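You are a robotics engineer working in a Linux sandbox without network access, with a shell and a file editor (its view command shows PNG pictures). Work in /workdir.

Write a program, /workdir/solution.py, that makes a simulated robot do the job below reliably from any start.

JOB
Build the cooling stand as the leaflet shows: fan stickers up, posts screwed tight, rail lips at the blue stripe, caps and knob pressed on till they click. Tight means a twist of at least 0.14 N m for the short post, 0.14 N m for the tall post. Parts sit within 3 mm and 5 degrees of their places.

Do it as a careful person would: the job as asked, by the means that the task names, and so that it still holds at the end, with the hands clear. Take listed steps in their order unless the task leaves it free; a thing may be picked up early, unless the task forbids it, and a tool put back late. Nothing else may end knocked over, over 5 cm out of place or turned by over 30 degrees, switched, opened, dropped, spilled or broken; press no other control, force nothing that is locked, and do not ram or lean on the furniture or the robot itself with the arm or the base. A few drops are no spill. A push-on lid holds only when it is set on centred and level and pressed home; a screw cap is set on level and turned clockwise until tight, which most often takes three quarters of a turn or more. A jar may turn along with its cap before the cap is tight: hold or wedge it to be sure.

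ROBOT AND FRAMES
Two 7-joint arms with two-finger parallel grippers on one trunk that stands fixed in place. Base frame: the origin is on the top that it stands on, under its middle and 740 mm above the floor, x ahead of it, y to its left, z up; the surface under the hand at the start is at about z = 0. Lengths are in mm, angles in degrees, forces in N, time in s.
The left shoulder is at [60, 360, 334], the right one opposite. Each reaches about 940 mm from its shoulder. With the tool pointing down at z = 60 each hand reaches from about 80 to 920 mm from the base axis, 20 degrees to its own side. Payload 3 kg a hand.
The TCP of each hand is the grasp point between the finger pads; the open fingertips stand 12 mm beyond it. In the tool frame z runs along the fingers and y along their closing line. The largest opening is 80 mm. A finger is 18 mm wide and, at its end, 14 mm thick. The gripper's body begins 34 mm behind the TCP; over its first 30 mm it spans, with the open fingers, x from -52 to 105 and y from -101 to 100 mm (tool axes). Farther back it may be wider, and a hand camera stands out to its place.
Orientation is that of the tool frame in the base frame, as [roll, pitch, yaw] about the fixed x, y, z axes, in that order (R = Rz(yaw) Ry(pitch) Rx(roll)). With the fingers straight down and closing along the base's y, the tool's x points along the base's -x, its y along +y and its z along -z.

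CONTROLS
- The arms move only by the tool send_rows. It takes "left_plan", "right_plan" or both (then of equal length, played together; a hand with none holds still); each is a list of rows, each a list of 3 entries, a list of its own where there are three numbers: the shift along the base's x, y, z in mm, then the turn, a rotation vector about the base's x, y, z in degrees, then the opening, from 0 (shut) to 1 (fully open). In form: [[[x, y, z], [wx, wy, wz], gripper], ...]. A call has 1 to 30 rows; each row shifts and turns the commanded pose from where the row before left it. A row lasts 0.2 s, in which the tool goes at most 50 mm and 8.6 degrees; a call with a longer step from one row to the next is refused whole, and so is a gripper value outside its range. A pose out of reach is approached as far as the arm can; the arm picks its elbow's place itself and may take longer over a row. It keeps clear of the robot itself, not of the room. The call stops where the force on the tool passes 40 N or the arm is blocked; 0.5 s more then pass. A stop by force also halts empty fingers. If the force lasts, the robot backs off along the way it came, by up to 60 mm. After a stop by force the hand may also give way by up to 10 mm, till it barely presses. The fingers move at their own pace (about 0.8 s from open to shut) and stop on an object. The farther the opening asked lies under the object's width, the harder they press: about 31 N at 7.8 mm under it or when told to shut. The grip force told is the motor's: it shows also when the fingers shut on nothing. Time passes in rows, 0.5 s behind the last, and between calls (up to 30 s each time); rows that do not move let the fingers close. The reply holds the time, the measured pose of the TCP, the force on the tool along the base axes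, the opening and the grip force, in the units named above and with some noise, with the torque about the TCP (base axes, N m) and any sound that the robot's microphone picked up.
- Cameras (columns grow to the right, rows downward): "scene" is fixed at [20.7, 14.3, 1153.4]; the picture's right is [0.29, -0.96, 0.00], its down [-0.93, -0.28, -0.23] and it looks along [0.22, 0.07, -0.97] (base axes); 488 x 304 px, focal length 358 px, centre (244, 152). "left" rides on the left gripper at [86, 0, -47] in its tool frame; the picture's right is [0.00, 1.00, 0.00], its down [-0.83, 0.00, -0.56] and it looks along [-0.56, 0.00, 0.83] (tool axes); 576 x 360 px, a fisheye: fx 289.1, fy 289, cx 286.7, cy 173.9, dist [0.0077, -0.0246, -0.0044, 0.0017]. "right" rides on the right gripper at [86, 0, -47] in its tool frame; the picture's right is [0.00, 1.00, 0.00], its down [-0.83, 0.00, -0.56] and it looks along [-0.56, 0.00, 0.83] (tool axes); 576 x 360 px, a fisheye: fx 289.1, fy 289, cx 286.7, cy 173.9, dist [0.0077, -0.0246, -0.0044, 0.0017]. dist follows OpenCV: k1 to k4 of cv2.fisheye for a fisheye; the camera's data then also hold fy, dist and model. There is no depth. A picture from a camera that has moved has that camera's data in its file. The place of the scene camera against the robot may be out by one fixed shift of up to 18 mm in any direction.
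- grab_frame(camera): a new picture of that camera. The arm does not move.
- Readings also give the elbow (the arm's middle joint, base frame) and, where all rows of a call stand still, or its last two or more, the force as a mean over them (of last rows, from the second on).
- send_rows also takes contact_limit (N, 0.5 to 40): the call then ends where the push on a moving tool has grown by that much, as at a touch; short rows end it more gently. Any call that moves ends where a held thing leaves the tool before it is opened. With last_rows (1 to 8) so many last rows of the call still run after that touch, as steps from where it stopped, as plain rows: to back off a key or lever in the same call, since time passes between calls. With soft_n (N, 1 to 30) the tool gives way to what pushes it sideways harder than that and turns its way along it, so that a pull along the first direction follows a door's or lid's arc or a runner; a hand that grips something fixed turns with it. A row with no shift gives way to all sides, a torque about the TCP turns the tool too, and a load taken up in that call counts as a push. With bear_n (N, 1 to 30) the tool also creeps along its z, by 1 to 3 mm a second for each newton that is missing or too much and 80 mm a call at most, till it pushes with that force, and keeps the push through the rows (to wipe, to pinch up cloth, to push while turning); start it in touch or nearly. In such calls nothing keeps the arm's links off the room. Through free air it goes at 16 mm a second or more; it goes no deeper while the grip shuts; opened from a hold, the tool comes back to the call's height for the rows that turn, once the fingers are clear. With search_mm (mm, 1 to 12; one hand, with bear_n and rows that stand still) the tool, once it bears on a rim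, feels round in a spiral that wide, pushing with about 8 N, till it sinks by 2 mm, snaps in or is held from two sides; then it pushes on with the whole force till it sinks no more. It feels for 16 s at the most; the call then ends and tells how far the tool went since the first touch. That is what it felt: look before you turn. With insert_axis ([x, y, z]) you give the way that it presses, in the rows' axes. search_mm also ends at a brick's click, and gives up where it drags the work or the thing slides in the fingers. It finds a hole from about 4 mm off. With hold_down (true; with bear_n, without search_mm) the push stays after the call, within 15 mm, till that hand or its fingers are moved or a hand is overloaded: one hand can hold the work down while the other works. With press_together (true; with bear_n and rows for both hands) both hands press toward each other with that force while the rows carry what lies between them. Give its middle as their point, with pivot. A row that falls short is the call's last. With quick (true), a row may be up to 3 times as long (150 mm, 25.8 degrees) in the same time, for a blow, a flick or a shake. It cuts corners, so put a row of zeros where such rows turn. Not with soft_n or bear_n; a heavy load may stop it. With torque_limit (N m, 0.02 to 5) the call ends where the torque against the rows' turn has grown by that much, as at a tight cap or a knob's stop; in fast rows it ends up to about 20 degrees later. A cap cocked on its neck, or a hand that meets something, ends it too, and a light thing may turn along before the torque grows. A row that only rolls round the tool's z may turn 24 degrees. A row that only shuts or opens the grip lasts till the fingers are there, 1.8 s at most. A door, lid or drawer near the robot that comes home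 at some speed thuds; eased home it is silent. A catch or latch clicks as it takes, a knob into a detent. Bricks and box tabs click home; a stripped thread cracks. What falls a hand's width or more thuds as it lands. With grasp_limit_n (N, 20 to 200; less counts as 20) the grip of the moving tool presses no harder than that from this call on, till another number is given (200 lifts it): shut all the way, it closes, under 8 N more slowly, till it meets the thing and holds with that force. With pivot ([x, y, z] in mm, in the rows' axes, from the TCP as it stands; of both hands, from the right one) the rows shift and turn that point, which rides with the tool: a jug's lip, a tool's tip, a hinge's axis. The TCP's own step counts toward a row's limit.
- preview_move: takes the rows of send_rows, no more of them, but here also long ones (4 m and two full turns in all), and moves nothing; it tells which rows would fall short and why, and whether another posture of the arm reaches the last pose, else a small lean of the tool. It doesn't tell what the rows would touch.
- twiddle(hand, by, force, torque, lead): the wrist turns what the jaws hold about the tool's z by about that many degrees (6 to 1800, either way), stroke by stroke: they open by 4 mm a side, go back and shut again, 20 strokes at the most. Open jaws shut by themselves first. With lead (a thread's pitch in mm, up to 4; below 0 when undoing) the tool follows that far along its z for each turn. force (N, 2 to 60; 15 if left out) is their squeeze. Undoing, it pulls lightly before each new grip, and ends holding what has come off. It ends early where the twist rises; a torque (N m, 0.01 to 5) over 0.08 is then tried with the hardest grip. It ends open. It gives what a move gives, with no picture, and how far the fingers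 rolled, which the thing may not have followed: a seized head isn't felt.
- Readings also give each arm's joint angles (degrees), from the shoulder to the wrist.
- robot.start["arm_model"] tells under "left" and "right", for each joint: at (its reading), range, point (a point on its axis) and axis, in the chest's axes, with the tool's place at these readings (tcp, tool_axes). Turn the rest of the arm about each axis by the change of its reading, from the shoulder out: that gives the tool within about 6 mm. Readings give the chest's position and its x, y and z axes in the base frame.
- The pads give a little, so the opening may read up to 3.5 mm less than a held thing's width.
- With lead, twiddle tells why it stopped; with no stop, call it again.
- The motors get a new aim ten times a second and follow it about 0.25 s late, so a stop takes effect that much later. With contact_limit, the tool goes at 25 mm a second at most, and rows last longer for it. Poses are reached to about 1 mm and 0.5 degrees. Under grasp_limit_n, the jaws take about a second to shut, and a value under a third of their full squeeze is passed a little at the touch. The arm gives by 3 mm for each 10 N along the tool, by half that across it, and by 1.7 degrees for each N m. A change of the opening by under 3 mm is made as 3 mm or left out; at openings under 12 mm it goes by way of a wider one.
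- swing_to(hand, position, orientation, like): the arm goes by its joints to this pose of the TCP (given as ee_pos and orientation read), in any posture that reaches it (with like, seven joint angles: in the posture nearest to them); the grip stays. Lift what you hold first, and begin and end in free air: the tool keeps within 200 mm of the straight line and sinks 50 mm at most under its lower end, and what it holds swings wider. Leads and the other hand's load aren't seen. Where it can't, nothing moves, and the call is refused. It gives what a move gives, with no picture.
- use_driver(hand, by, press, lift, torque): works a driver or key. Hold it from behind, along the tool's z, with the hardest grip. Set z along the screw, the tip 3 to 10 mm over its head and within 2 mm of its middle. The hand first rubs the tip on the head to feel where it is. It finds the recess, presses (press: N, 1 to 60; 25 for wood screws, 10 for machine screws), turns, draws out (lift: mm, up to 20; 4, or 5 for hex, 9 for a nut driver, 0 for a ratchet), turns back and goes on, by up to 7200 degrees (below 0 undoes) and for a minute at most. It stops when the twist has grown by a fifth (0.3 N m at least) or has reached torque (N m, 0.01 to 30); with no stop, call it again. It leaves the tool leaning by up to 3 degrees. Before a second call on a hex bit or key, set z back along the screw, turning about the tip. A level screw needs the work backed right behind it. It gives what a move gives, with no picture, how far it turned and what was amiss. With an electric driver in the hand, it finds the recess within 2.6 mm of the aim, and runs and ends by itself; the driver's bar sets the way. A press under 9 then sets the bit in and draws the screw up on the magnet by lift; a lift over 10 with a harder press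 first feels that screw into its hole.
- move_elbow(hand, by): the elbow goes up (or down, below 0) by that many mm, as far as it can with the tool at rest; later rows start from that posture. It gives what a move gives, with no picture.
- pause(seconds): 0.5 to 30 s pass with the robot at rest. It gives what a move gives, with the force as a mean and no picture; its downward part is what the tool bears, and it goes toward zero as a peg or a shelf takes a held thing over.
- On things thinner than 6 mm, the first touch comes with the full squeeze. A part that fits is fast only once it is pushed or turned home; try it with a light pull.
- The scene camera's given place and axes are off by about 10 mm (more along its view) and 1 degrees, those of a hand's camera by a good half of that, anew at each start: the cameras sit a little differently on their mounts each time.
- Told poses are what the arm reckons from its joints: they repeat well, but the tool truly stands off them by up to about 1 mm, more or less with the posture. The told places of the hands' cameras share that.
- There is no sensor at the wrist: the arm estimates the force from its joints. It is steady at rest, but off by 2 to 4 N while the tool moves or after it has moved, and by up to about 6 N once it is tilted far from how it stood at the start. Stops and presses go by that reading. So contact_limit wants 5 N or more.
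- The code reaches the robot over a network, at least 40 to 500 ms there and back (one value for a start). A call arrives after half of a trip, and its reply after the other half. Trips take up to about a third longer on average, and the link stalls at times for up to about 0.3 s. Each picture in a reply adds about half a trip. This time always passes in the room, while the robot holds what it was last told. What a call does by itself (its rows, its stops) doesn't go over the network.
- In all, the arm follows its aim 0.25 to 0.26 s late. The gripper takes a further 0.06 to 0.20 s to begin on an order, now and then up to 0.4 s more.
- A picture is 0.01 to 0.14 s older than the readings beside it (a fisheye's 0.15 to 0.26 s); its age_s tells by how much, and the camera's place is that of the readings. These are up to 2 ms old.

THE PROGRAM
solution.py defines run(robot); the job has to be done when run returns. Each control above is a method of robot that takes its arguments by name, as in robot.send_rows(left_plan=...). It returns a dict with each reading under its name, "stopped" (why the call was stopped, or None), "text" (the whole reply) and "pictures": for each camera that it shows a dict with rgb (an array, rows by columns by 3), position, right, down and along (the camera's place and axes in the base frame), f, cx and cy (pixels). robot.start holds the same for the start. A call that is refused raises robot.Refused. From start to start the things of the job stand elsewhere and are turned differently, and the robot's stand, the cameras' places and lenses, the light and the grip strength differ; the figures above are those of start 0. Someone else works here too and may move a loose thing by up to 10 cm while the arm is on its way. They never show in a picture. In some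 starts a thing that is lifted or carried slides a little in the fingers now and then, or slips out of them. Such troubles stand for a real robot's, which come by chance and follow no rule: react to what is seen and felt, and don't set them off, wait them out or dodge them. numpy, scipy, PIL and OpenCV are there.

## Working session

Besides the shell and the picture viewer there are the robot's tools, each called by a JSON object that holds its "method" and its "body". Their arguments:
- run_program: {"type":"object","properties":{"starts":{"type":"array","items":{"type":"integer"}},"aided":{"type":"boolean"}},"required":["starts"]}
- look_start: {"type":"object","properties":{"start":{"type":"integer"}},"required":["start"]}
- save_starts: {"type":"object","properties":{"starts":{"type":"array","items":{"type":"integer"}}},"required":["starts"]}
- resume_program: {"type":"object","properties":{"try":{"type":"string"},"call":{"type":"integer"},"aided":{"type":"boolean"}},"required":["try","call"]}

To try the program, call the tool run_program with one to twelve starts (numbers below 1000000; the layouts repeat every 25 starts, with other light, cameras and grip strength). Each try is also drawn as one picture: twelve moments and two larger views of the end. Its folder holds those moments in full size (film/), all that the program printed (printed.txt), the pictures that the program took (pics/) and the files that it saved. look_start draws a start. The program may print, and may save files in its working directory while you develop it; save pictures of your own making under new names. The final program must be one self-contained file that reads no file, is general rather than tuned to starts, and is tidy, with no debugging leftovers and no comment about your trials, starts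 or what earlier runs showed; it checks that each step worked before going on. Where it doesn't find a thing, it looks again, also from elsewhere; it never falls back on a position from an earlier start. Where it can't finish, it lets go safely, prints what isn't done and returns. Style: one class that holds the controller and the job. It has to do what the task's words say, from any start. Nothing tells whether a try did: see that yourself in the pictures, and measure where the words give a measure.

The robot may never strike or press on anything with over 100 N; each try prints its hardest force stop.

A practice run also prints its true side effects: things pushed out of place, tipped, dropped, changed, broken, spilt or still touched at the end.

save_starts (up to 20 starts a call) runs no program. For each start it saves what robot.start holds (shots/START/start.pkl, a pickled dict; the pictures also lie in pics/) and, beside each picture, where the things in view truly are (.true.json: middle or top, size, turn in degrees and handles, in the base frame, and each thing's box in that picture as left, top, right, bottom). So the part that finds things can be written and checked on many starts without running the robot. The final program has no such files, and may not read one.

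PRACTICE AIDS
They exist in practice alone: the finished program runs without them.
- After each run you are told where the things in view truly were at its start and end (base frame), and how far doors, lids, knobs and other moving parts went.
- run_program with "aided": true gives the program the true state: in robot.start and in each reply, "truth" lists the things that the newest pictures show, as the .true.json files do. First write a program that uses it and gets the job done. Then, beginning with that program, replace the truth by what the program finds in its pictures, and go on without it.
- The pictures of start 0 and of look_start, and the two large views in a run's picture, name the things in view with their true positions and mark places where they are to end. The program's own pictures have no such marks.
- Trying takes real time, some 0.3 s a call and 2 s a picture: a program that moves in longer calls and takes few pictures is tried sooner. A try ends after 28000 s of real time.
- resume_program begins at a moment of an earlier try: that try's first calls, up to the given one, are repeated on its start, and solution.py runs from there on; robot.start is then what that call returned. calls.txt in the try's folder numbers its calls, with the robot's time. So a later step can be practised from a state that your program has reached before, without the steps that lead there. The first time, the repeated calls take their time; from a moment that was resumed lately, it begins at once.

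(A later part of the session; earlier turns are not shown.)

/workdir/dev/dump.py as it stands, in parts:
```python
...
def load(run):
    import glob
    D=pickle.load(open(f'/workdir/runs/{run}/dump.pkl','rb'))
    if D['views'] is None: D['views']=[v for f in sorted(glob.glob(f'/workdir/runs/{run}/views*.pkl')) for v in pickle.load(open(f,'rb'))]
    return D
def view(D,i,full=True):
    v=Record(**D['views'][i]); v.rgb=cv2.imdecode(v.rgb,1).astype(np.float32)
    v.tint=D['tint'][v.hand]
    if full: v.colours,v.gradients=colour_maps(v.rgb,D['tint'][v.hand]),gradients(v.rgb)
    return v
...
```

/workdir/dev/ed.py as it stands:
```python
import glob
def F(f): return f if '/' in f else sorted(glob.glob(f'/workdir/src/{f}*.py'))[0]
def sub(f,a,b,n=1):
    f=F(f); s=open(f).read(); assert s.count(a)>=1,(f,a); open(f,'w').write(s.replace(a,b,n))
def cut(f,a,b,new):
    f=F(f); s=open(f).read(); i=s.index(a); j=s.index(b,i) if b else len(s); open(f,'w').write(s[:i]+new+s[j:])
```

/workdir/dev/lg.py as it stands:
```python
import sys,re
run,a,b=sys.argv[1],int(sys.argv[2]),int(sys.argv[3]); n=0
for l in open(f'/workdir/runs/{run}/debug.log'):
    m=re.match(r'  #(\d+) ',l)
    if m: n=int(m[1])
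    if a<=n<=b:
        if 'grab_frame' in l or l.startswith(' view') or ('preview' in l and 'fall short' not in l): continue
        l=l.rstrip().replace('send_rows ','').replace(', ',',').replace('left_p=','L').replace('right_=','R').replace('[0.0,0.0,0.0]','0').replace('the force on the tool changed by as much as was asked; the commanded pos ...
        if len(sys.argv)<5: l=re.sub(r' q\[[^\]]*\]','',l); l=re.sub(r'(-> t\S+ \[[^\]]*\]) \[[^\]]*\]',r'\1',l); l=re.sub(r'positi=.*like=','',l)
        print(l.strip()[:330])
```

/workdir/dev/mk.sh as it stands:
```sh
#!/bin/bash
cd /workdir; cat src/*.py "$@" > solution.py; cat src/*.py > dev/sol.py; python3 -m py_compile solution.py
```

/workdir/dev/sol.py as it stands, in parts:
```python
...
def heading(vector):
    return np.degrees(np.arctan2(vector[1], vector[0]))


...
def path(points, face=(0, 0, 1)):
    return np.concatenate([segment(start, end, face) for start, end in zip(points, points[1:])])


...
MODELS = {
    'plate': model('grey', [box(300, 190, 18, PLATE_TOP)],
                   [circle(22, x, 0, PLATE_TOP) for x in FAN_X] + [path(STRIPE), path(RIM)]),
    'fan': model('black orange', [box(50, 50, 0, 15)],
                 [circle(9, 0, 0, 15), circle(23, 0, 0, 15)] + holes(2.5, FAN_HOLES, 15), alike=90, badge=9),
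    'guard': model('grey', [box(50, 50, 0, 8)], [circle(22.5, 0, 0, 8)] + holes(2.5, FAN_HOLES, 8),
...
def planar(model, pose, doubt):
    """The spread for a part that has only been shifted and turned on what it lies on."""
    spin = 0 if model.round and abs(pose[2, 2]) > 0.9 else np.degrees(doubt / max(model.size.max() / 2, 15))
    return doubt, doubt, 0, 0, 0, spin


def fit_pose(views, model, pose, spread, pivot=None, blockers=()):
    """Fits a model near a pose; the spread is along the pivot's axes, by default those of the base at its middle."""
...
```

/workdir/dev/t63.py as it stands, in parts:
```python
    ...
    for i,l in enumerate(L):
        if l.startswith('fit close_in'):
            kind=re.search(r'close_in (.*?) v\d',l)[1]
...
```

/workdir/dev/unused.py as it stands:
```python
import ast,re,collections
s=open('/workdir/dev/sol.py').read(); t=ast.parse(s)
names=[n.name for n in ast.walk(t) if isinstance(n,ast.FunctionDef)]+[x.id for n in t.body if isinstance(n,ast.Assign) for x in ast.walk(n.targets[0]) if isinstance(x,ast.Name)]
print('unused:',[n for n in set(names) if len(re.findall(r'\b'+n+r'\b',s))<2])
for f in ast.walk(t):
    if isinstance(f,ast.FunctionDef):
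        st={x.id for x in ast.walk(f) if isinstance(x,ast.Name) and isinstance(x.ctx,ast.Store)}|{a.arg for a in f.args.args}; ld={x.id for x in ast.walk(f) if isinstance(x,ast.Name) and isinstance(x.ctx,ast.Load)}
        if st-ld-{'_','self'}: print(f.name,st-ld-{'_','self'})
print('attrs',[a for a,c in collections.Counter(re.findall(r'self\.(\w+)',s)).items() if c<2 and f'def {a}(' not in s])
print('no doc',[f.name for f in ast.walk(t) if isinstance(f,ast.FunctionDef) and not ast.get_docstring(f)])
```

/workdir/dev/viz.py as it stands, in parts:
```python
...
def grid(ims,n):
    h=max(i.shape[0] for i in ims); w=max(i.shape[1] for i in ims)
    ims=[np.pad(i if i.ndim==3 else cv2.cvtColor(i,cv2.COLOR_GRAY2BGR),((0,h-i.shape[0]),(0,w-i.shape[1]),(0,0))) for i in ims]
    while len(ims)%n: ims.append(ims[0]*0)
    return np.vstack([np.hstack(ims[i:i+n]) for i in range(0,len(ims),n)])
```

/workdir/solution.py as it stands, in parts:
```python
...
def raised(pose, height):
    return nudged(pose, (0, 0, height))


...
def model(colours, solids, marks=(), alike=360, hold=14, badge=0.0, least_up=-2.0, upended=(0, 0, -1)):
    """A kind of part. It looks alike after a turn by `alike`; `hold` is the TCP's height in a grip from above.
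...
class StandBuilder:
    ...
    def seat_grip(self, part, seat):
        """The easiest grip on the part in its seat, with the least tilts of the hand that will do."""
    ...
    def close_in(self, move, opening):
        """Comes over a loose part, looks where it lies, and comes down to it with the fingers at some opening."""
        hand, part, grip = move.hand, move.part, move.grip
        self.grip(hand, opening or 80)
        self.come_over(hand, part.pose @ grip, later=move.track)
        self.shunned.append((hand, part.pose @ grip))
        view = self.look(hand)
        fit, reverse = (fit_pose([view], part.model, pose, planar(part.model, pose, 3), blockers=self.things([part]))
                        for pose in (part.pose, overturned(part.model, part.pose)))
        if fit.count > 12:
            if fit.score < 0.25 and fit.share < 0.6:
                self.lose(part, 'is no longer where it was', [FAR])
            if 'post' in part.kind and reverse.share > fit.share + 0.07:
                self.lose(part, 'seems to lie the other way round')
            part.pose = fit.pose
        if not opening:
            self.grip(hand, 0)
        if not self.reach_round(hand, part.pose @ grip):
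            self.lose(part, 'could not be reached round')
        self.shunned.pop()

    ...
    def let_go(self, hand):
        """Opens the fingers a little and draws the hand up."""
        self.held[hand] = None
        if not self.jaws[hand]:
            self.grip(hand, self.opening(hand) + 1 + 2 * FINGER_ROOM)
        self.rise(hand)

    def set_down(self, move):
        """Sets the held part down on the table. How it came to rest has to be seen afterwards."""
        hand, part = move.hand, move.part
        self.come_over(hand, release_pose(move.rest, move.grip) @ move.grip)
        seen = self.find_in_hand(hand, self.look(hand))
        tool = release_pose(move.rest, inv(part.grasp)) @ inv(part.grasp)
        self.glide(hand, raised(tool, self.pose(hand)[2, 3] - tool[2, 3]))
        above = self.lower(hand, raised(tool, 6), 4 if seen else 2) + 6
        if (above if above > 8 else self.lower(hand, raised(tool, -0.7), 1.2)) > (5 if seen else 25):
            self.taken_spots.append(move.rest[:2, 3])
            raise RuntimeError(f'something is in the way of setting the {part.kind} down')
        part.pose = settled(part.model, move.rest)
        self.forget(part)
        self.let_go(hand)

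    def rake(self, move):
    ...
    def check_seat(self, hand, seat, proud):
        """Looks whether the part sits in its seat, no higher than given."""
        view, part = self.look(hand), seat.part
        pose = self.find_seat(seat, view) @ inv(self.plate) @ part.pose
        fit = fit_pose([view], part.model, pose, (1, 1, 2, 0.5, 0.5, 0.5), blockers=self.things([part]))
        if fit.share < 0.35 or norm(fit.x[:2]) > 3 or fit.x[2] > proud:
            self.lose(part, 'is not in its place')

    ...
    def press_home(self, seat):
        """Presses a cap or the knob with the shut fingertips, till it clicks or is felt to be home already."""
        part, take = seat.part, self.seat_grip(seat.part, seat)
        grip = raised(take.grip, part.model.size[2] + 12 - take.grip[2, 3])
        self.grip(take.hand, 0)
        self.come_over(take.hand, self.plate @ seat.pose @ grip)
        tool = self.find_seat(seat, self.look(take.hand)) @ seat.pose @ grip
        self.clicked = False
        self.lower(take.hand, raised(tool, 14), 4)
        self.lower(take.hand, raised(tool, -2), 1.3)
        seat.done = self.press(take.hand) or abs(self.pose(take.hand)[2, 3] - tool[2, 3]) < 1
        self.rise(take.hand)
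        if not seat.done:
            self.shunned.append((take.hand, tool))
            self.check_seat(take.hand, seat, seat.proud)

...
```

View /workdir/m.png

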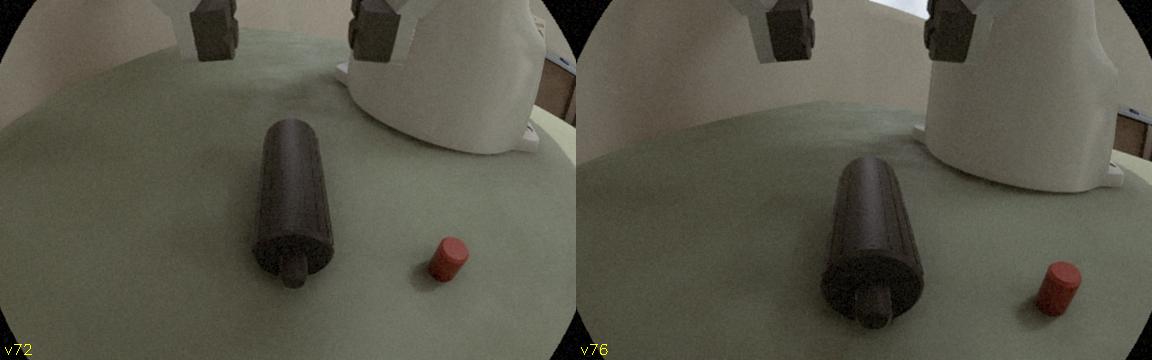

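```bash
cd /workdir && python dev/lg.py 035_start68 101 114 | cut -c1-220; cat > dev/t66.py <<'E'
import sys; sys.path.insert(0,'/workdir/dev')
from dump import *
D=load('035_start68'); m=MODELS['tall post']
for k in (6,8):
  for kind,pose,seated in D['seeks'][k]['found']['parts']:
    if kind=='tall post' and not seated:
        v=view(D,76); f=fit_pose([v],m,pose,planar(m,pose,3)); print(heading(pose[:,2]),f.x,f.share,f.filled,f.count)
E
python dev/t66.py
```

```text
#101 R(5,[0,0,59.7],0,0.0) -> t198.8 [272.4,310.7,74.2] F[-0.5,-1.8,0.6] T09 w49.2 g38.0
#102 swing_to hand=right [42,9,13,150,-6,21,-30] -> t201.5 [300.3,-0.1,97.7] F[-0.8,-0.5,0.3] T04 w49.2 g37.9
#104 R(1,0,0,0.0) -> t202.4 [300.2,-0.2,97.9] F[0,-0.3,0.9] T03 w49.2 g37.5
fit find_in_hand fan v22 x[-0.9  0.1  0.8  0.1  0.   0.1] d[0.2 0.1 0.1] share 0.83 n227 fill 0.64
fit find_seat plate v22 x[-0.1  0.9 -0.2 -0.  -0.  -0.1] d[0.1 0.2 0.1] share 0.81 n483 fill 0.88
#106 R(2,[0.1,-0.5,1.4],[0,0.4,-0.3],0.0) -> t203.9 [300.5,-1,99.2] F[0.3,0.9,0.5] T03 w49.2 g37.3
#107 R(8,[-0.2,0.3,-27.4],[-0.2,-0.3,0.2],0.0) contac=10 -> t206.1 [300.3,-0.4,72.3] F[0.4,-0.8,0.2] T-0.1 w49.2 g37.5
#108 R(2,[0,-0.3,-1],[0,0.4,0.2],0.0) -> t207.2 [300.4,-0.6,71.2] F[-0.1,-1.1,2] T-0.13 w49.2 g37.5
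#109 R(27,[-0.1,-0.1,-32.9],[0.3,-0.1,-0.2],0.0) contac=10 -> t213.2 [300.7,-0.6,39.1] F[1.1,-1.6,9.7] T0.08 w49.2 g37.6
#110 R(1,0,0,0.75) -> t214.6 [301,-0.2,39.7] F[1.6,-1.5,1.2] T01 w53.2 g0.1 stopped in row 1 (right hand): the force on the tool passed its limit at 40 N (the readings are from after the stop)
#111 R(5,[0.2,0,58],0,0.75) -> t216.2 [301.2,-0.1,97.7] F[0.6,-0.3,-0.3] T07 w60.2 g0.0
#112 R(1,0,0,0.75) -> t217.1 [301.2,-0.1,97.6] F[0.5,-0.3,-0.4] T06 w60.2 g0.1
fit find_seat plate v23 x[-0.2  0.   0.1 -0.  -0.   0. ] d[0.1 0.2 0.1] share 0.83 n480 fill 0.97
fit check_seat fan v23 x[-0.2  0.3 -0.7  0.  -0.1 -0. ] d[0.1 0.3 0.3] share 0.99 n181 fill 0.53
MOVE #113 seat_part fan at [280. 420.   8.] l17 (0,0)
#114 L(1,0,0,0.75) -> t219.5 [207.1,274.8,788.3] F[3.1,-0.8,-1.2] T09 w60.0 g0.1
37.33008570429253 [-0.1 -0.1  0.   0.   0.   0.1] 0.5878787878787879 0.4245457351207733 165
37.092238167568574 [-0.2 -0.3  0.   0.   0.   0.3] 0.5609756097560976 0.39730125665664673 164
```

```bash
cd /workdir && grep -h -B1 "is no longer where it was" runs/0[23]*/debug.log | grep "fit close_in" | sed -E 's/ v[0-9]+ x.*share/ share/' | sort -k5 | paste -sd'|' | sed 's/fit close_in//g'; echo; grep -h "fit close_in" runs/03[0-4]*/debug.log | sed -E 's/ v[0-9]+ x.*share/ share/' | awk '{s=$(NF-3)*$NF; if (s<0.3 && $(NF-3)<0.66 && $(NF-3)>0.3) print s,$0}' | sort -n | head -20
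```

```text
  cap share 0.00 n78 fill 0.00|  knob share 0.05 n82 fill 0.00|  cap share 0.13 n78 fill 0.00|  cap share 0.15 n53 fill 0.00|  cap share 0.25 n56 fill 0.00|  cap share 0.26 n78 fill 0.42|  tall post share 0.00 n165 fill 0.00|  lipped rail share 0.00 n206 fill 0.00|  tall post share 0.05 n166 fill 0.00|  lipped rail share 0.09 n221 fill 0.00|  lipped rail share 0.14 n292 fill 0.59|  lipped rail share 0.48 n213 fill 0.02|  tall post share 0.55 n143 fill 0.09

0.0096  fit close_in lipped rail share 0.48 n213 fill 0.02
0.0495  fit close_in tall post share 0.55 n143 fill 0.09
0.2501  fit close_in tall post share 0.61 n165 fill 0.41
```

```bash
cd /workdir && cat > /tmp/e.py <<'E'
import sys; sys.path.insert(0,'/workdir/dev')
from ed import *
sub('g_h',"fit.score < 0.25 and fit.share < 0.6","fit.score < 0.25 and fit.share < 0.45")
E
python /tmp/e.py && bash dev/mk.sh && python dev/unused.py | head -3; wc -l solution.py; awk 'length>120' solution.py | wc -l; grep -n "^class \|^def run\|print(\|open(\|pickle\|truth" solution.py; grep -n -i "trial\|earlier run\|start [0-9]\|debug" solution.py; md5sum solution.py; cp solution.py dev/final_v1.py; sed -n '681,683p' runs/034_start123/calls.txt | cut -c1-300
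```

```text
unused: ['__init__']
attrs []
no doc ['frame', 'carry', 'raised', 'heading', 'box', 'rod', 'placed', 'link_turn', 'tool_pose', 'on_link', 'arm_points', 'path', 'upright', 'middle', 'lean_of', 'overturned', 'stands', 'tilt_of', 'span', 'in_picture', 'sample', 'blurred', 'ramp', 'mean_under', 'morph', 'run', 'misses', '__init__', 'pose', 'joints', 'opening', 'weight', 'plan', 'rows_to', 'grip', 'fixtures', 'follow', 'missing', 'lies_on_plate', 'next_move', 'pick_up', 'occupy', 'holder', 'room', 'match', 'scene', 'misses', 'match', 'match', 'direct', 'turned_over', 'ready']
2146 solution.py
0
1015:class StandBuilder:
2124:            print(trouble)
2142:        print('Not done: ' + ', '.join(left) if left else 'The stand is built.')
2145:def run(robot):
787:    """Rough numbers for fit_edges, by trial: those that lay the model's edges on the sharpest steps."""
f4e148dfb4f32742369c5d4e650fa034  solution.py
681 1235.7 s send_rows
682 1236.7 s send_rows
683 1237.8 s send_rows
```

```bash
cd /workdir && cat > /tmp/e.py <<'E'
import sys; sys.path.insert(0,'/workdir/dev')
from ed import *
sub('c_p',"Rough numbers for fit_edges, by trial: those","Rough numbers for fit_edges: of many random ones, those")
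sub('g_h',"""        self.let_go(hand)
        self.check_seat(hand, seat, 2)""","""        print(f'the {part.kind} bears a twist of {np.mean(twists[-3:]):.2f} N m after {turned / 360:.1f} turns')
        self.let_go(hand)
        self.check_seat(hand, seat, 2)""")
sub('g_h',"""        part, take = seat.part, self.seat_grip(seat.part, seat)
        grip = raised(take.grip, part.model.size[2]""","""        print(f'the {seat.kind} was not heard to click and is pressed again')
        part, take = seat.part, self.seat_grip(seat.part, seat)
        grip = raised(take.grip, part.model.size[2]""")
E
python /tmp/e.py && bash dev/mk.sh && awk 'length>120' solution.py | wc -l; md5sum solution.py; cp solution.py dev/final_v1.py
```

```text
0
598228983147b50a599aabdd5eb7f0ff  solution.py
```

{"method": "run_program", "body": {"starts": [200,201,202,204,208,212,221,224]}}

```text
start 200: the program ran to its end; ended at 2545 s after 1407 calls; force stops 0; side effects: none; picture: runs/036_start200/film.png
truly, at the start (base frame, mm): cooler plate middle [222.0, 151.0, 27.0], turned -176.0 degrees; small fan middle [241.0, 335.0, 8.0], turned 141.0 degrees; fan guard middle [361.0, 360.0, 16.0], turned -89.0 degrees; small fan middle [281.0, 421.0, 8.0], turned 124.0 degrees; fan guard middle [362.0, 445.0, 16.0], turned -95.0 degrees; small fan middle [359.0, 669.0, 8.0], turned -126.0 degrees; fan guard middle [360.0, 532.0, 16.0], turned -82.0 degrees; lipped rail middle [449.0, 407.0, 14.0], turned -83.0 degrees; plain rail middle [481.0, -146.0, 7.0], turned -96.0 degrees; pin cap middle [279.0, -228.0, 7.0], turned -35.0 degrees; short post middle [400.0, -71.0, 13.0], turned -160.0 degrees; short post middle [294.0, -68.0, 13.0], turned 64.0 degrees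; tall post middle [393.0, -242.0, 13.0], turned -56.0 degrees; tall post middle [340.0, -363.0, 13.0], turned -84.0 degrees; speed knob middle [407.0, 40.0, 8.0], turned 162.0 degrees; leaflet middle [633.0, 182.0, 133.0], turned -92.0 degrees
truly, at the end (base frame, mm): cooler plate middle [221.0, 146.0, 27.0], turned -177.0 degrees; small fan middle [146.0, 142.0, 32.0], turned 3.0 degrees; fan guard middle [297.0, 150.0, 43.0], turned -87.0 degrees; small fan middle [296.0, 151.0, 32.0], turned 94.0 degrees; fan guard middle [222.0, 146.0, 43.0], turned -87.0 degrees; small fan middle [222.0, 146.0, 32.0], turned -86.0 degrees; fan guard middle [147.0, 142.0, 43.0], turned -87.0 degrees; lipped rail middle [218.0, 217.0, 80.0], turned -176.0 degrees; plain rail middle [225.0, 74.0, 97.0], turned 4.0 degrees; pin cap middle [315.0, 171.0, 54.0], turned 105.0 degrees; pin cap middle [240.0, 167.0, 54.0], turned 179.0 degrees; pin cap middle [203.0, 125.0, 54.0], turned 10.0 degrees; pin cap middle [278.0, 129.0, 54.0], turned -106.0 degrees; pin cap middle [165.0, 162.0, 54.0], turned -25.0 degrees; pin cap middle [128.0, 120.0, 54.0], turned -107.0 degrees; short post middle [345.0, 225.0, 50.0], turned -47.0 degrees
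the fan is not between the fingers
the short post bears a twist of 0.34 N m after 4.1 turns
the short post bears a twist of 0.31 N m after 4.0 turns
the tall post bears a twist of 0.24 N m after 3.9 turns
the tall post bears a twist of 0.20 N m after 3.8 turns
the lipped rail slipped out of the left hand
the lipped rail slipped out of the left hand
The stand is built.

start 201: the program ran to its end; ended at 2336 s after 1192 calls; force stops 0; side effects: none; picture: runs/036_start201/film.png
truly, at the start (base frame, mm): cooler plate middle [256.0, 40.0, 27.0], turned 173.0 degrees; small fan middle [158.0, 265.0, 8.0], turned 60.0 degrees; fan guard middle [360.0, 270.0, 16.0], turned -90.0 degrees; small fan middle [278.0, 383.0, 8.0], turned -47.0 degrees; fan guard middle [358.0, 368.0, 16.0], turned -88.0 degrees; fan guard middle [360.0, 440.0, 16.0], turned -90.0 degrees; lipped rail middle [528.0, 346.0, 14.0], turned -112.0 degrees; plain rail middle [440.0, -275.0, 7.0], turned -90.0 degrees; pin cap middle [290.0, -216.0, 7.0], turned -32.0 degrees; pin cap middle [325.0, -433.0, 7.0], turned 15.0 degrees; short post middle [354.0, -201.0, 13.0], turned -90.0 degrees; short post middle [291.0, -150.0, 26.0], turned -76.0 degrees; tall post middle [357.0, -330.0, 13.0], turned 177.0 degrees; tall post middle [226.0, -411.0, 13.0], turned -11.0 degrees; speed knob middle [365.0, -113.0, 8.0], turned -103.0 degrees; leaflet middle [582.0, -36.0, 133.0], turned -91.0 degrees
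truly, at the end (base frame, mm): cooler plate middle [253.0, 39.0, 27.0], turned 173.0 degrees; small fan middle [178.0, 48.0, 32.0], turned 173.0 degrees; fan guard middle [327.0, 30.0, 43.0], turned -97.0 degrees; small fan middle [327.0, 30.0, 32.0], turned -97.0 degrees; fan guard middle [253.0, 39.0, 43.0], turned -97.0 degrees; small fan middle [253.0, 39.0, 32.0], turned 83.0 degrees; fan guard middle [178.0, 48.0, 43.0], turned 173.0 degrees; lipped rail middle [261.0, 111.0, 80.0], turned 173.0 degrees; plain rail middle [244.0, -33.0, 97.0], turned -7.0 degrees; pin cap middle [275.0, 56.0, 54.0], turned -109.0 degrees; pin cap middle [350.0, 47.0, 54.0], turned -10.0 degrees; pin cap middle [231.0, 22.0, 54.0], turned 10.0 degrees; pin cap middle [305.0, 13.0, 54.0], turned 116.0 degrees; pin cap middle [156.0, 31.0, 54.0], turned -90.0 degrees; pin cap middle [201.0, 66.0, 54.0], turned -38.0 degrees; short post middle [135.0, 126.0, 50.0], turned 3.0 degrees
the short post bears a twist of 0.23 N m after 3.8 turns
the short post bears a twist of 0.32 N m after 3.9 turns
the tall post bears a twist of 0.23 N m after 4.0 turns
the tall post bears a twist of 0.29 N m after 3.9 turns
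The stand is built.

start 202: the program ran to its end; ended at 2905 s after 1296 calls; force stops 0; side effects: none; picture: runs/036_start202/film.png
truly, at the start (base frame, mm): cooler plate middle [300.0, 250.0, 27.0], turned -90.0 degrees; small fan middle [224.0, 466.0, 8.0], turned -33.0 degrees; fan guard middle [360.0, 470.0, 16.0], turned -90.0 degrees; small fan middle [136.0, 542.0, 8.0], turned -133.0 degrees; fan guard middle [357.0, 553.0, 16.0], turned -92.0 degrees; small fan middle [46.0, 560.0, 8.0], turned 131.0 degrees; fan guard middle [352.0, 620.0, 16.0], turned -90.0 degrees; lipped rail middle [416.0, 561.0, 14.0], turned 90.0 degrees; plain rail middle [520.0, -38.0, 7.0], turned 176.0 degrees; pin cap middle [418.0, 79.0, 7.0], turned 170.0 degrees; pin cap middle [387.0, -136.0, 7.0], turned 160.0 degrees; pin cap middle [347.0, -69.0, 7.0], turned 70.0 degrees; short post middle [381.0, 20.0, 13.0], turned -47.0 degrees; short post middle [283.0, -61.0, 13.0], turned 160.0 degrees; tall post middle [512.0, -157.0, 13.0], turned -177.0 degrees; tall post middle [414.0, -260.0, 13.0], turned -105.0 degrees
truly, at the end (base frame, mm): cooler plate middle [295.0, 239.0, 27.0], turned -92.0 degrees; small fan middle [298.0, 315.0, 32.0], turned -92.0 degrees; fan guard middle [298.0, 315.0, 43.0], turned -92.0 degrees; small fan middle [295.0, 240.0, 32.0], turned 178.0 degrees; fan guard middle [295.0, 240.0, 43.0], turned -2.0 degrees; small fan middle [292.0, 165.0, 32.0], turned -2.0 degrees; fan guard middle [292.0, 165.0, 43.0], turned -92.0 degrees; lipped rail middle [224.0, 243.0, 80.0], turned -92.0 degrees; plain rail middle [368.0, 236.0, 97.0], turned -92.0 degrees; pin cap middle [279.0, 335.0, 54.0], turned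 -137.0 degrees; pin cap middle [318.0, 294.0, 54.0], turned -178.0 degrees; pin cap middle [276.0, 260.0, 54.0], turned -123.0 degrees; pin cap middle [273.0, 185.0, 54.0], turned -158.0 degrees; pin cap middle [315.0, 219.0, 54.0], turned 98.0 degrees; pin cap middle [311.0, 144.0, 54.0], turned -119.0 degrees; short post middle [229.0, 370.0, 50.0], turned -179.0 degrees
the short post bears a twist of 0.27 N m after 3.9 turns
the short post bears a twist of 0.45 N m after 3.8 turns
the tall post bears a twist of 0.20 N m after 4.0 turns
the tall post seems to lie the other way round
the tall post bears a twist of 0.28 N m after 3.9 turns
The stand is built.

start 204: the program ran to its end; ended at 2877 s after 1437 calls; force stops 0; side effects: none; picture: runs/036_start204/film.png
truly, at the start (base frame, mm): cooler plate middle [257.0, 155.0, 27.0], turned -89.0 degrees; small fan middle [268.0, 359.0, 8.0], turned 4.0 degrees; fan guard middle [357.0, 362.0, 16.0], turned -91.0 degrees; small fan middle [144.0, 513.0, 8.0], turned -159.0 degrees; fan guard middle [363.0, 467.0, 16.0], turned -84.0 degrees; small fan middle [201.0, 607.0, 8.0], turned 107.0 degrees; fan guard middle [360.0, 540.0, 16.0], turned -90.0 degrees; lipped rail middle [468.0, 415.0, 14.0], turned -84.0 degrees; plain rail middle [469.0, -168.0, 7.0], turned -97.0 degrees; pin cap middle [243.0, -111.0, 7.0], turned -138.0 degrees; pin cap middle [402.0, -78.0, 7.0], turned 108.0 degrees; pin cap middle [299.0, -108.0, 7.0], turned -122.0 degrees; pin cap middle [278.0, -283.0, 7.0], turned 26.0 degrees; short post middle [395.0, -145.0, 13.0], turned -14.0 degrees; short post middle [316.0, -184.0, 13.0], turned 133.0 degrees; tall post middle [398.0, -246.0, 13.0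], turned 110.0 degrees
truly, at the end (base frame, mm): cooler plate middle [254.0, 152.0, 27.0], turned -91.0 degrees; small fan middle [255.0, 227.0, 32.0], turned 0.0 degrees; fan guard middle [255.0, 227.0, 43.0], turned -90.0 degrees; small fan middle [255.0, 151.0, 32.0], turned 180.0 degrees; fan guard middle [255.0, 152.0, 43.0], turned -91.0 degrees; small fan middle [254.0, 77.0, 32.0], turned 89.0 degrees; fan guard middle [253.0, 77.0, 43.0], turned 179.0 degrees; lipped rail middle [183.0, 152.0, 80.0], turned -91.0 degrees; plain rail middle [326.0, 152.0, 97.0], turned -91.0 degrees; pin cap middle [273.0, 57.0, 54.0], turned -82.0 degrees; pin cap middle [235.0, 247.0, 54.0], turned 103.0 degrees; pin cap middle [275.0, 207.0, 54.0], turned 152.0 degrees; pin cap middle [274.0, 132.0, 54.0], turned -147.0 degrees; pin cap middle [234.0, 172.0, 54.0], turned -92.0 degrees; pin cap middle [234.0, 97.0, 54.0], turned 42.0 degrees; short post middle [183.0, 280.0, 50.0], turned -87.0 degrees
the right hand cannot come down
the short post bears a twist of 0.38 N m after 3.9 turns
the short post bears a twist of 0.31 N m after 3.9 turns
the tall post slipped out of the right hand
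the tall post bears a twist of 0.27 N m after 4.0 turns
the tall post bears a twist of 0.32 N m after 3.9 turns
the lipped rail slipped out of the right hand
The stand is built.

start 208: the program ran to its end; ended at 2146 s after 1239 calls; force stops 0; side effects: none; picture: runs/036_start208/film.png
truly, at the start (base frame, mm): cooler plate middle [249.0, -39.0, 27.0], turned -177.0 degrees; small fan middle [328.0, 117.0, 8.0], turned -85.0 degrees; fan guard middle [360.0, 220.0, 16.0], turned -90.0 degrees; small fan middle [175.0, 276.0, 8.0], turned -102.0 degrees; fan guard middle [366.0, 308.0, 16.0], turned -92.0 degrees; small fan middle [250.0, 360.0, 8.0], turned 91.0 degrees; fan guard middle [360.0, 384.0, 16.0], turned -96.0 degrees; lipped rail middle [421.0, 318.0, 14.0], turned 90.0 degrees; plain rail middle [524.0, -362.0, 7.0], turned -32.0 degrees; pin cap middle [209.0, -171.0, 7.0], turned 45.0 degrees; pin cap middle [194.0, -237.0, 7.0], turned 14.0 degrees; pin cap middle [312.0, -257.0, 7.0], turned 68.0 degrees; pin cap middle [273.0, -277.0, 7.0], turned -127.0 degrees; short post middle [203.0, -291.0, 13.0], turned 136.0 degrees; short post middle [348.0, -341.0, 26.0], turned -70.0 degrees; tall post middle [311.0, -415.0, 13.0], turned -61.0 degrees
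truly, at the end (base frame, mm): cooler plate middle [252.0, -35.0, 27.0], turned -177.0 degrees; small fan middle [326.0, -32.0, 32.0], turned -87.0 degrees; fan guard middle [326.0, -31.0, 43.0], turned -87.0 degrees; small fan middle [177.0, -39.0, 32.0], turned -87.0 degrees; fan guard middle [252.0, -35.0, 43.0], turned -87.0 degrees; small fan middle [252.0, -35.0, 32.0], turned 93.0 degrees; fan guard middle [177.0, -39.0, 43.0], turned -177.0 degrees; lipped rail middle [248.0, 38.0, 80.0], turned -177.0 degrees; plain rail middle [254.0, -106.0, 97.0], turned 3.0 degrees; pin cap middle [346.0, -10.0, 54.0], turned 62.0 degrees; pin cap middle [271.0, -14.0, 54.0], turned -103.0 degrees; pin cap middle [233.0, -56.0, 54.0], turned 32.0 degrees; pin cap middle [307.0, -52.0, 54.0], turned 71.0 degrees; pin cap middle [196.0, -17.0, 54.0], turned -125.0 degrees; short post middle [120.0, 31.0, 50.0], turned 17.0 degrees; short post middle [376.0, 43.0, 50.0], turned -48.0 degrees
the short post bears a twist of 0.28 N m after 3.9 turns
the short post bears a twist of 0.20 N m after 3.8 turns
the tall post bears a twist of 0.23 N m after 3.9 turns
the tall post bears a twist of 0.32 N m after 3.9 turns
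The stand is built.

start 212: the program ran to its end; ended at 2701 s after 1503 calls; force stops 0; side effects: none; picture: runs/036_start212/film.png
truly, at the start (base frame, mm): cooler plate middle [209.0, 157.0, 27.0], turned -179.0 degrees; small fan middle [215.0, 335.0, 8.0], turned -73.0 degrees; fan guard middle [359.0, 362.0, 16.0], turned -88.0 degrees; fan guard middle [365.0, 440.0, 16.0], turned -87.0 degrees; small fan middle [292.0, 638.0, 8.0], turned -153.0 degrees; fan guard middle [362.0, 539.0, 16.0], turned -92.0 degrees; lipped rail middle [537.0, 548.0, 14.0], turned -97.0 degrees; plain rail middle [515.0, -155.0, 7.0], turned 3.0 degrees; pin cap middle [237.0, 35.0, 7.0], turned 153.0 degrees; pin cap middle [222.0, -56.0, 7.0], turned -16.0 degrees; pin cap middle [205.0, -112.0, 7.0], turned -92.0 degrees; pin cap middle [312.0, -177.0, 7.0], turned 20.0 degrees; pin cap middle [324.0, -262.0, 7.0], turned -149.0 degrees; short post middle [281.0, -49.0, 13.0], turned 81.0 degrees; short post middle [378.0, -84.0, 13.0], turned 86.0 degrees; tall post middle [174.0, -214.0, 13.0], turned 142.0 degrees
truly, at the end (base frame, mm): cooler plate middle [207.0, 155.0, 27.0], turned -179.0 degrees; small fan middle [207.0, 156.0, 32.0], turned -179.0 degrees; fan guard middle [282.0, 157.0, 43.0], turned -89.0 degrees; small fan middle [132.0, 154.0, 32.0], turned -89.0 degrees; fan guard middle [207.0, 155.0, 43.0], turned -89.0 degrees; small fan middle [282.0, 157.0, 32.0], turned -89.0 degrees; fan guard middle [132.0, 154.0, 43.0], turned -89.0 degrees; lipped rail middle [206.0, 227.0, 80.0], turned -179.0 degrees; plain rail middle [207.0, 84.0, 97.0], turned 1.0 degrees; pin cap middle [301.0, 177.0, 54.0], turned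 154.0 degrees; pin cap middle [112.0, 133.0, 54.0], turned 24.0 degrees; pin cap middle [262.0, 136.0, 54.0], turned -15.0 degrees; pin cap middle [226.0, 176.0, 54.0], turned 148.0 degrees; pin cap middle [187.0, 135.0, 54.0], turned -84.0 degrees; pin cap middle [151.0, 174.0, 54.0], turned 162.0 degrees; short post middle [333.0, 230.0, 50.0], turned 95.0 degrees
the short post bears a twist of 0.26 N m after 4.2 turns
the short post bears a twist of 0.37 N m after 4.0 turns
the tall post bears a twist of 0.24 N m after 3.9 turns
the tall post bears a twist of 0.21 N m after 3.8 turns
The stand is built.

start 221: the program ran to its end; ended at 2180 s after 1260 calls; force stops 0; side effects: none; picture: runs/036_start221/film.png
truly, at the start (base frame, mm): cooler plate middle [262.0, -27.0, 27.0], turned 12.0 degrees; small fan middle [177.0, 140.0, 8.0], turned 89.0 degrees; fan guard middle [363.0, 160.0, 16.0], turned -82.0 degrees; small fan middle [153.0, 257.0, 8.0], turned 175.0 degrees; fan guard middle [357.0, 273.0, 16.0], turned -89.0 degrees; small fan middle [283.0, 329.0, 8.0], turned 63.0 degrees; fan guard middle [360.0, 340.0, 16.0], turned -90.0 degrees; lipped rail middle [462.0, 258.0, 14.0], turned -91.0 degrees; plain rail middle [495.0, -397.0, 7.0], turned -75.0 degrees; pin cap middle [362.0, -189.0, 7.0], turned 39.0 degrees; pin cap middle [188.0, -187.0, 7.0], turned -38.0 degrees; pin cap middle [324.0, -334.0, 7.0], turned 58.0 degrees; pin cap middle [253.0, -293.0, 7.0], turned 78.0 degrees; pin cap middle [255.0, -425.0, 7.0], turned 107.0 degrees; pin cap middle [87.0, -493.0, 7.0], turned 70.0 degrees; short post middle [206.0, -264.0, 13.0], turned -121.0 degrees
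truly, at the end (base frame, mm): cooler plate middle [264.0, -29.0, 27.0], turned 12.0 degrees; small fan middle [191.0, -45.0, 32.0], turned 102.0 degrees; fan guard middle [191.0, -45.0, 43.0], turned -78.0 degrees; small fan middle [337.0, -12.0, 32.0], turned -78.0 degrees; fan guard middle [264.0, -29.0, 43.0], turned -77.0 degrees; small fan middle [263.0, -28.0, 32.0], turned 12.0 degrees; fan guard middle [336.0, -13.0, 43.0], turned -78.0 degrees; lipped rail middle [279.0, -98.0, 80.0], turned 12.0 degrees; plain rail middle [248.0, 42.0, 97.0], turned 13.0 degrees; pin cap middle [206.0, -21.0, 54.0], turned 36.0 degrees; pin cap middle [175.0, -68.0, 54.0], turned -25.0 degrees; pin cap middle [279.0, -5.0, 54.0], turned 70.0 degrees; pin cap middle [248.0, -53.0, 54.0], turned 105.0 degrees; pin cap middle [322.0, -37.0, 54.0], turned 29.0 degrees; pin cap middle [352.0, 11.0, 54.0], turned 131.0 degrees; short post middle [154.0, -126.0, 50.0], turned -64.0 degrees
the short post bears a twist of 0.21 N m after 3.8 turns
the short post bears a twist of 0.20 N m after 4.0 turns
the tall post bears a twist of 0.30 N m after 4.0 turns
the tall post bears a twist of 0.40 N m after 3.9 turns
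The stand is built.

start 224: the program ran to its end; ended at 2928 s after 1398 calls; force stops 0; side effects: none; picture: runs/036_start224/film.png
truly, at the start (base frame, mm): cooler plate middle [275.0, 120.0, 27.0], turned -95.0 degrees; small fan middle [289.0, 355.0, 8.0], turned -87.0 degrees; fan guard middle [360.0, 320.0, 16.0], turned -90.0 degrees; small fan middle [185.0, 378.0, 8.0], turned 168.0 degrees; fan guard middle [366.0, 394.0, 16.0], turned -91.0 degrees; small fan middle [234.0, 466.0, 8.0], turned -20.0 degrees; fan guard middle [367.0, 490.0, 16.0], turned -91.0 degrees; lipped rail middle [457.0, 416.0, 14.0], turned -103.0 degrees; plain rail middle [475.0, -212.0, 7.0], turned -90.0 degrees; pin cap middle [287.0, -86.0, 7.0], turned -98.0 degrees; pin cap middle [293.0, -159.0, 7.0], turned -177.0 degrees; pin cap middle [346.0, -136.0, 7.0], turned -55.0 degrees; pin cap middle [228.0, -266.0, 7.0], turned 143.0 degrees; pin cap middle [161.0, -322.0, 7.0], turned -119.0 degrees; short post middle [393.0, -215.0, 13.0], turned -126.0 degrees; short post middle [173.0, -254.0, 13.0], turned 48.0 degrees
truly, at the end (base frame, mm): cooler plate middle [270.0, 119.0, 27.0], turned -95.0 degrees; small fan middle [278.0, 194.0, 32.0], turned -95.0 degrees; fan guard middle [277.0, 194.0, 43.0], turned -96.0 degrees; small fan middle [263.0, 45.0, 32.0], turned 174.0 degrees; fan guard middle [270.0, 119.0, 43.0], turned 174.0 degrees; small fan middle [270.0, 120.0, 32.0], turned 84.0 degrees; fan guard middle [262.0, 45.0, 43.0], turned 174.0 degrees; lipped rail middle [198.0, 126.0, 80.0], turned -95.0 degrees; plain rail middle [341.0, 113.0, 97.0], turned -95.0 degrees; pin cap middle [259.0, 216.0, 54.0],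 turned -73.0 degrees; pin cap middle [252.0, 141.0, 54.0], turned -92.0 degrees; pin cap middle [295.0, 172.0, 54.0], turned -30.0 degrees; pin cap middle [288.0, 97.0, 54.0], turned -175.0 degrees; pin cap middle [245.0, 66.0, 54.0], turned -177.0 degrees; pin cap middle [281.0, 23.0, 54.0], turned 20.0 degrees; short post middle [186.0, -1.0, 50.0], turned -70.0 degrees
the short post bears a twist of 0.33 N m after 3.9 turns
the short post bears a twist of 0.33 N m after 3.9 turns
the tall post bears a twist of 0.24 N m after 3.9 turns
the tall post bears a twist of 0.30 N m after 3.9 turns
the lipped rail is no longer where it was
the plain rail slipped out of the right hand
The stand is built.
```

```bash
cd /workdir; md5sum solution.py dev/final_v1.py; ls runs/036_start200 runs/036_start200/film | head -40; cat > dev/ends.py <<'E'
import sys,glob,cv2,numpy as np
sys.path.insert(0,'/workdir/dev')
from viz import grid
ims=[]
for r in sorted(glob.glob(f'/workdir/runs/{sys.argv[1]}_*')):
    f=sorted(glob.glob(r+'/film/*'))
    im=cv2.imread(f[-1]) if f else cv2.imread(r+'/film.png')
    if im is None: print(r,'no picture'); continue
    if not f: im=cv2.resize(im[400:600,960:],(488,304))
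    im=cv2.resize(im,(488,304))[50:250,110:340]; im=cv2.resize(im,None,fx=1.7,fy=1.7,interpolation=cv2.INTER_CUBIC)
    cv2.putText(im,r.split('_')[-1],(4,16),0,.55,(0,255,255),1); ims.append(im)
cv2.imwrite('/workdir/m.png',grid(ims,4))
E
python dev/ends.py 036
```

```text
598228983147b50a599aabdd5eb7f0ff  solution.py
598228983147b50a599aabdd5eb7f0ff  dev/final_v1.py
runs/036_start200:
calls.txt
film
film.png
pics
printed.txt
solution.py

runs/036_start200/film:
00_0s.png
01_59s.png
02_122s.png
03_241s.png
04_388s.png
05_593s.png
06_906s.png
07_1116s.png
08_1374s.png
09_1694s.png
10_2087s.png
11_2545s.png
```

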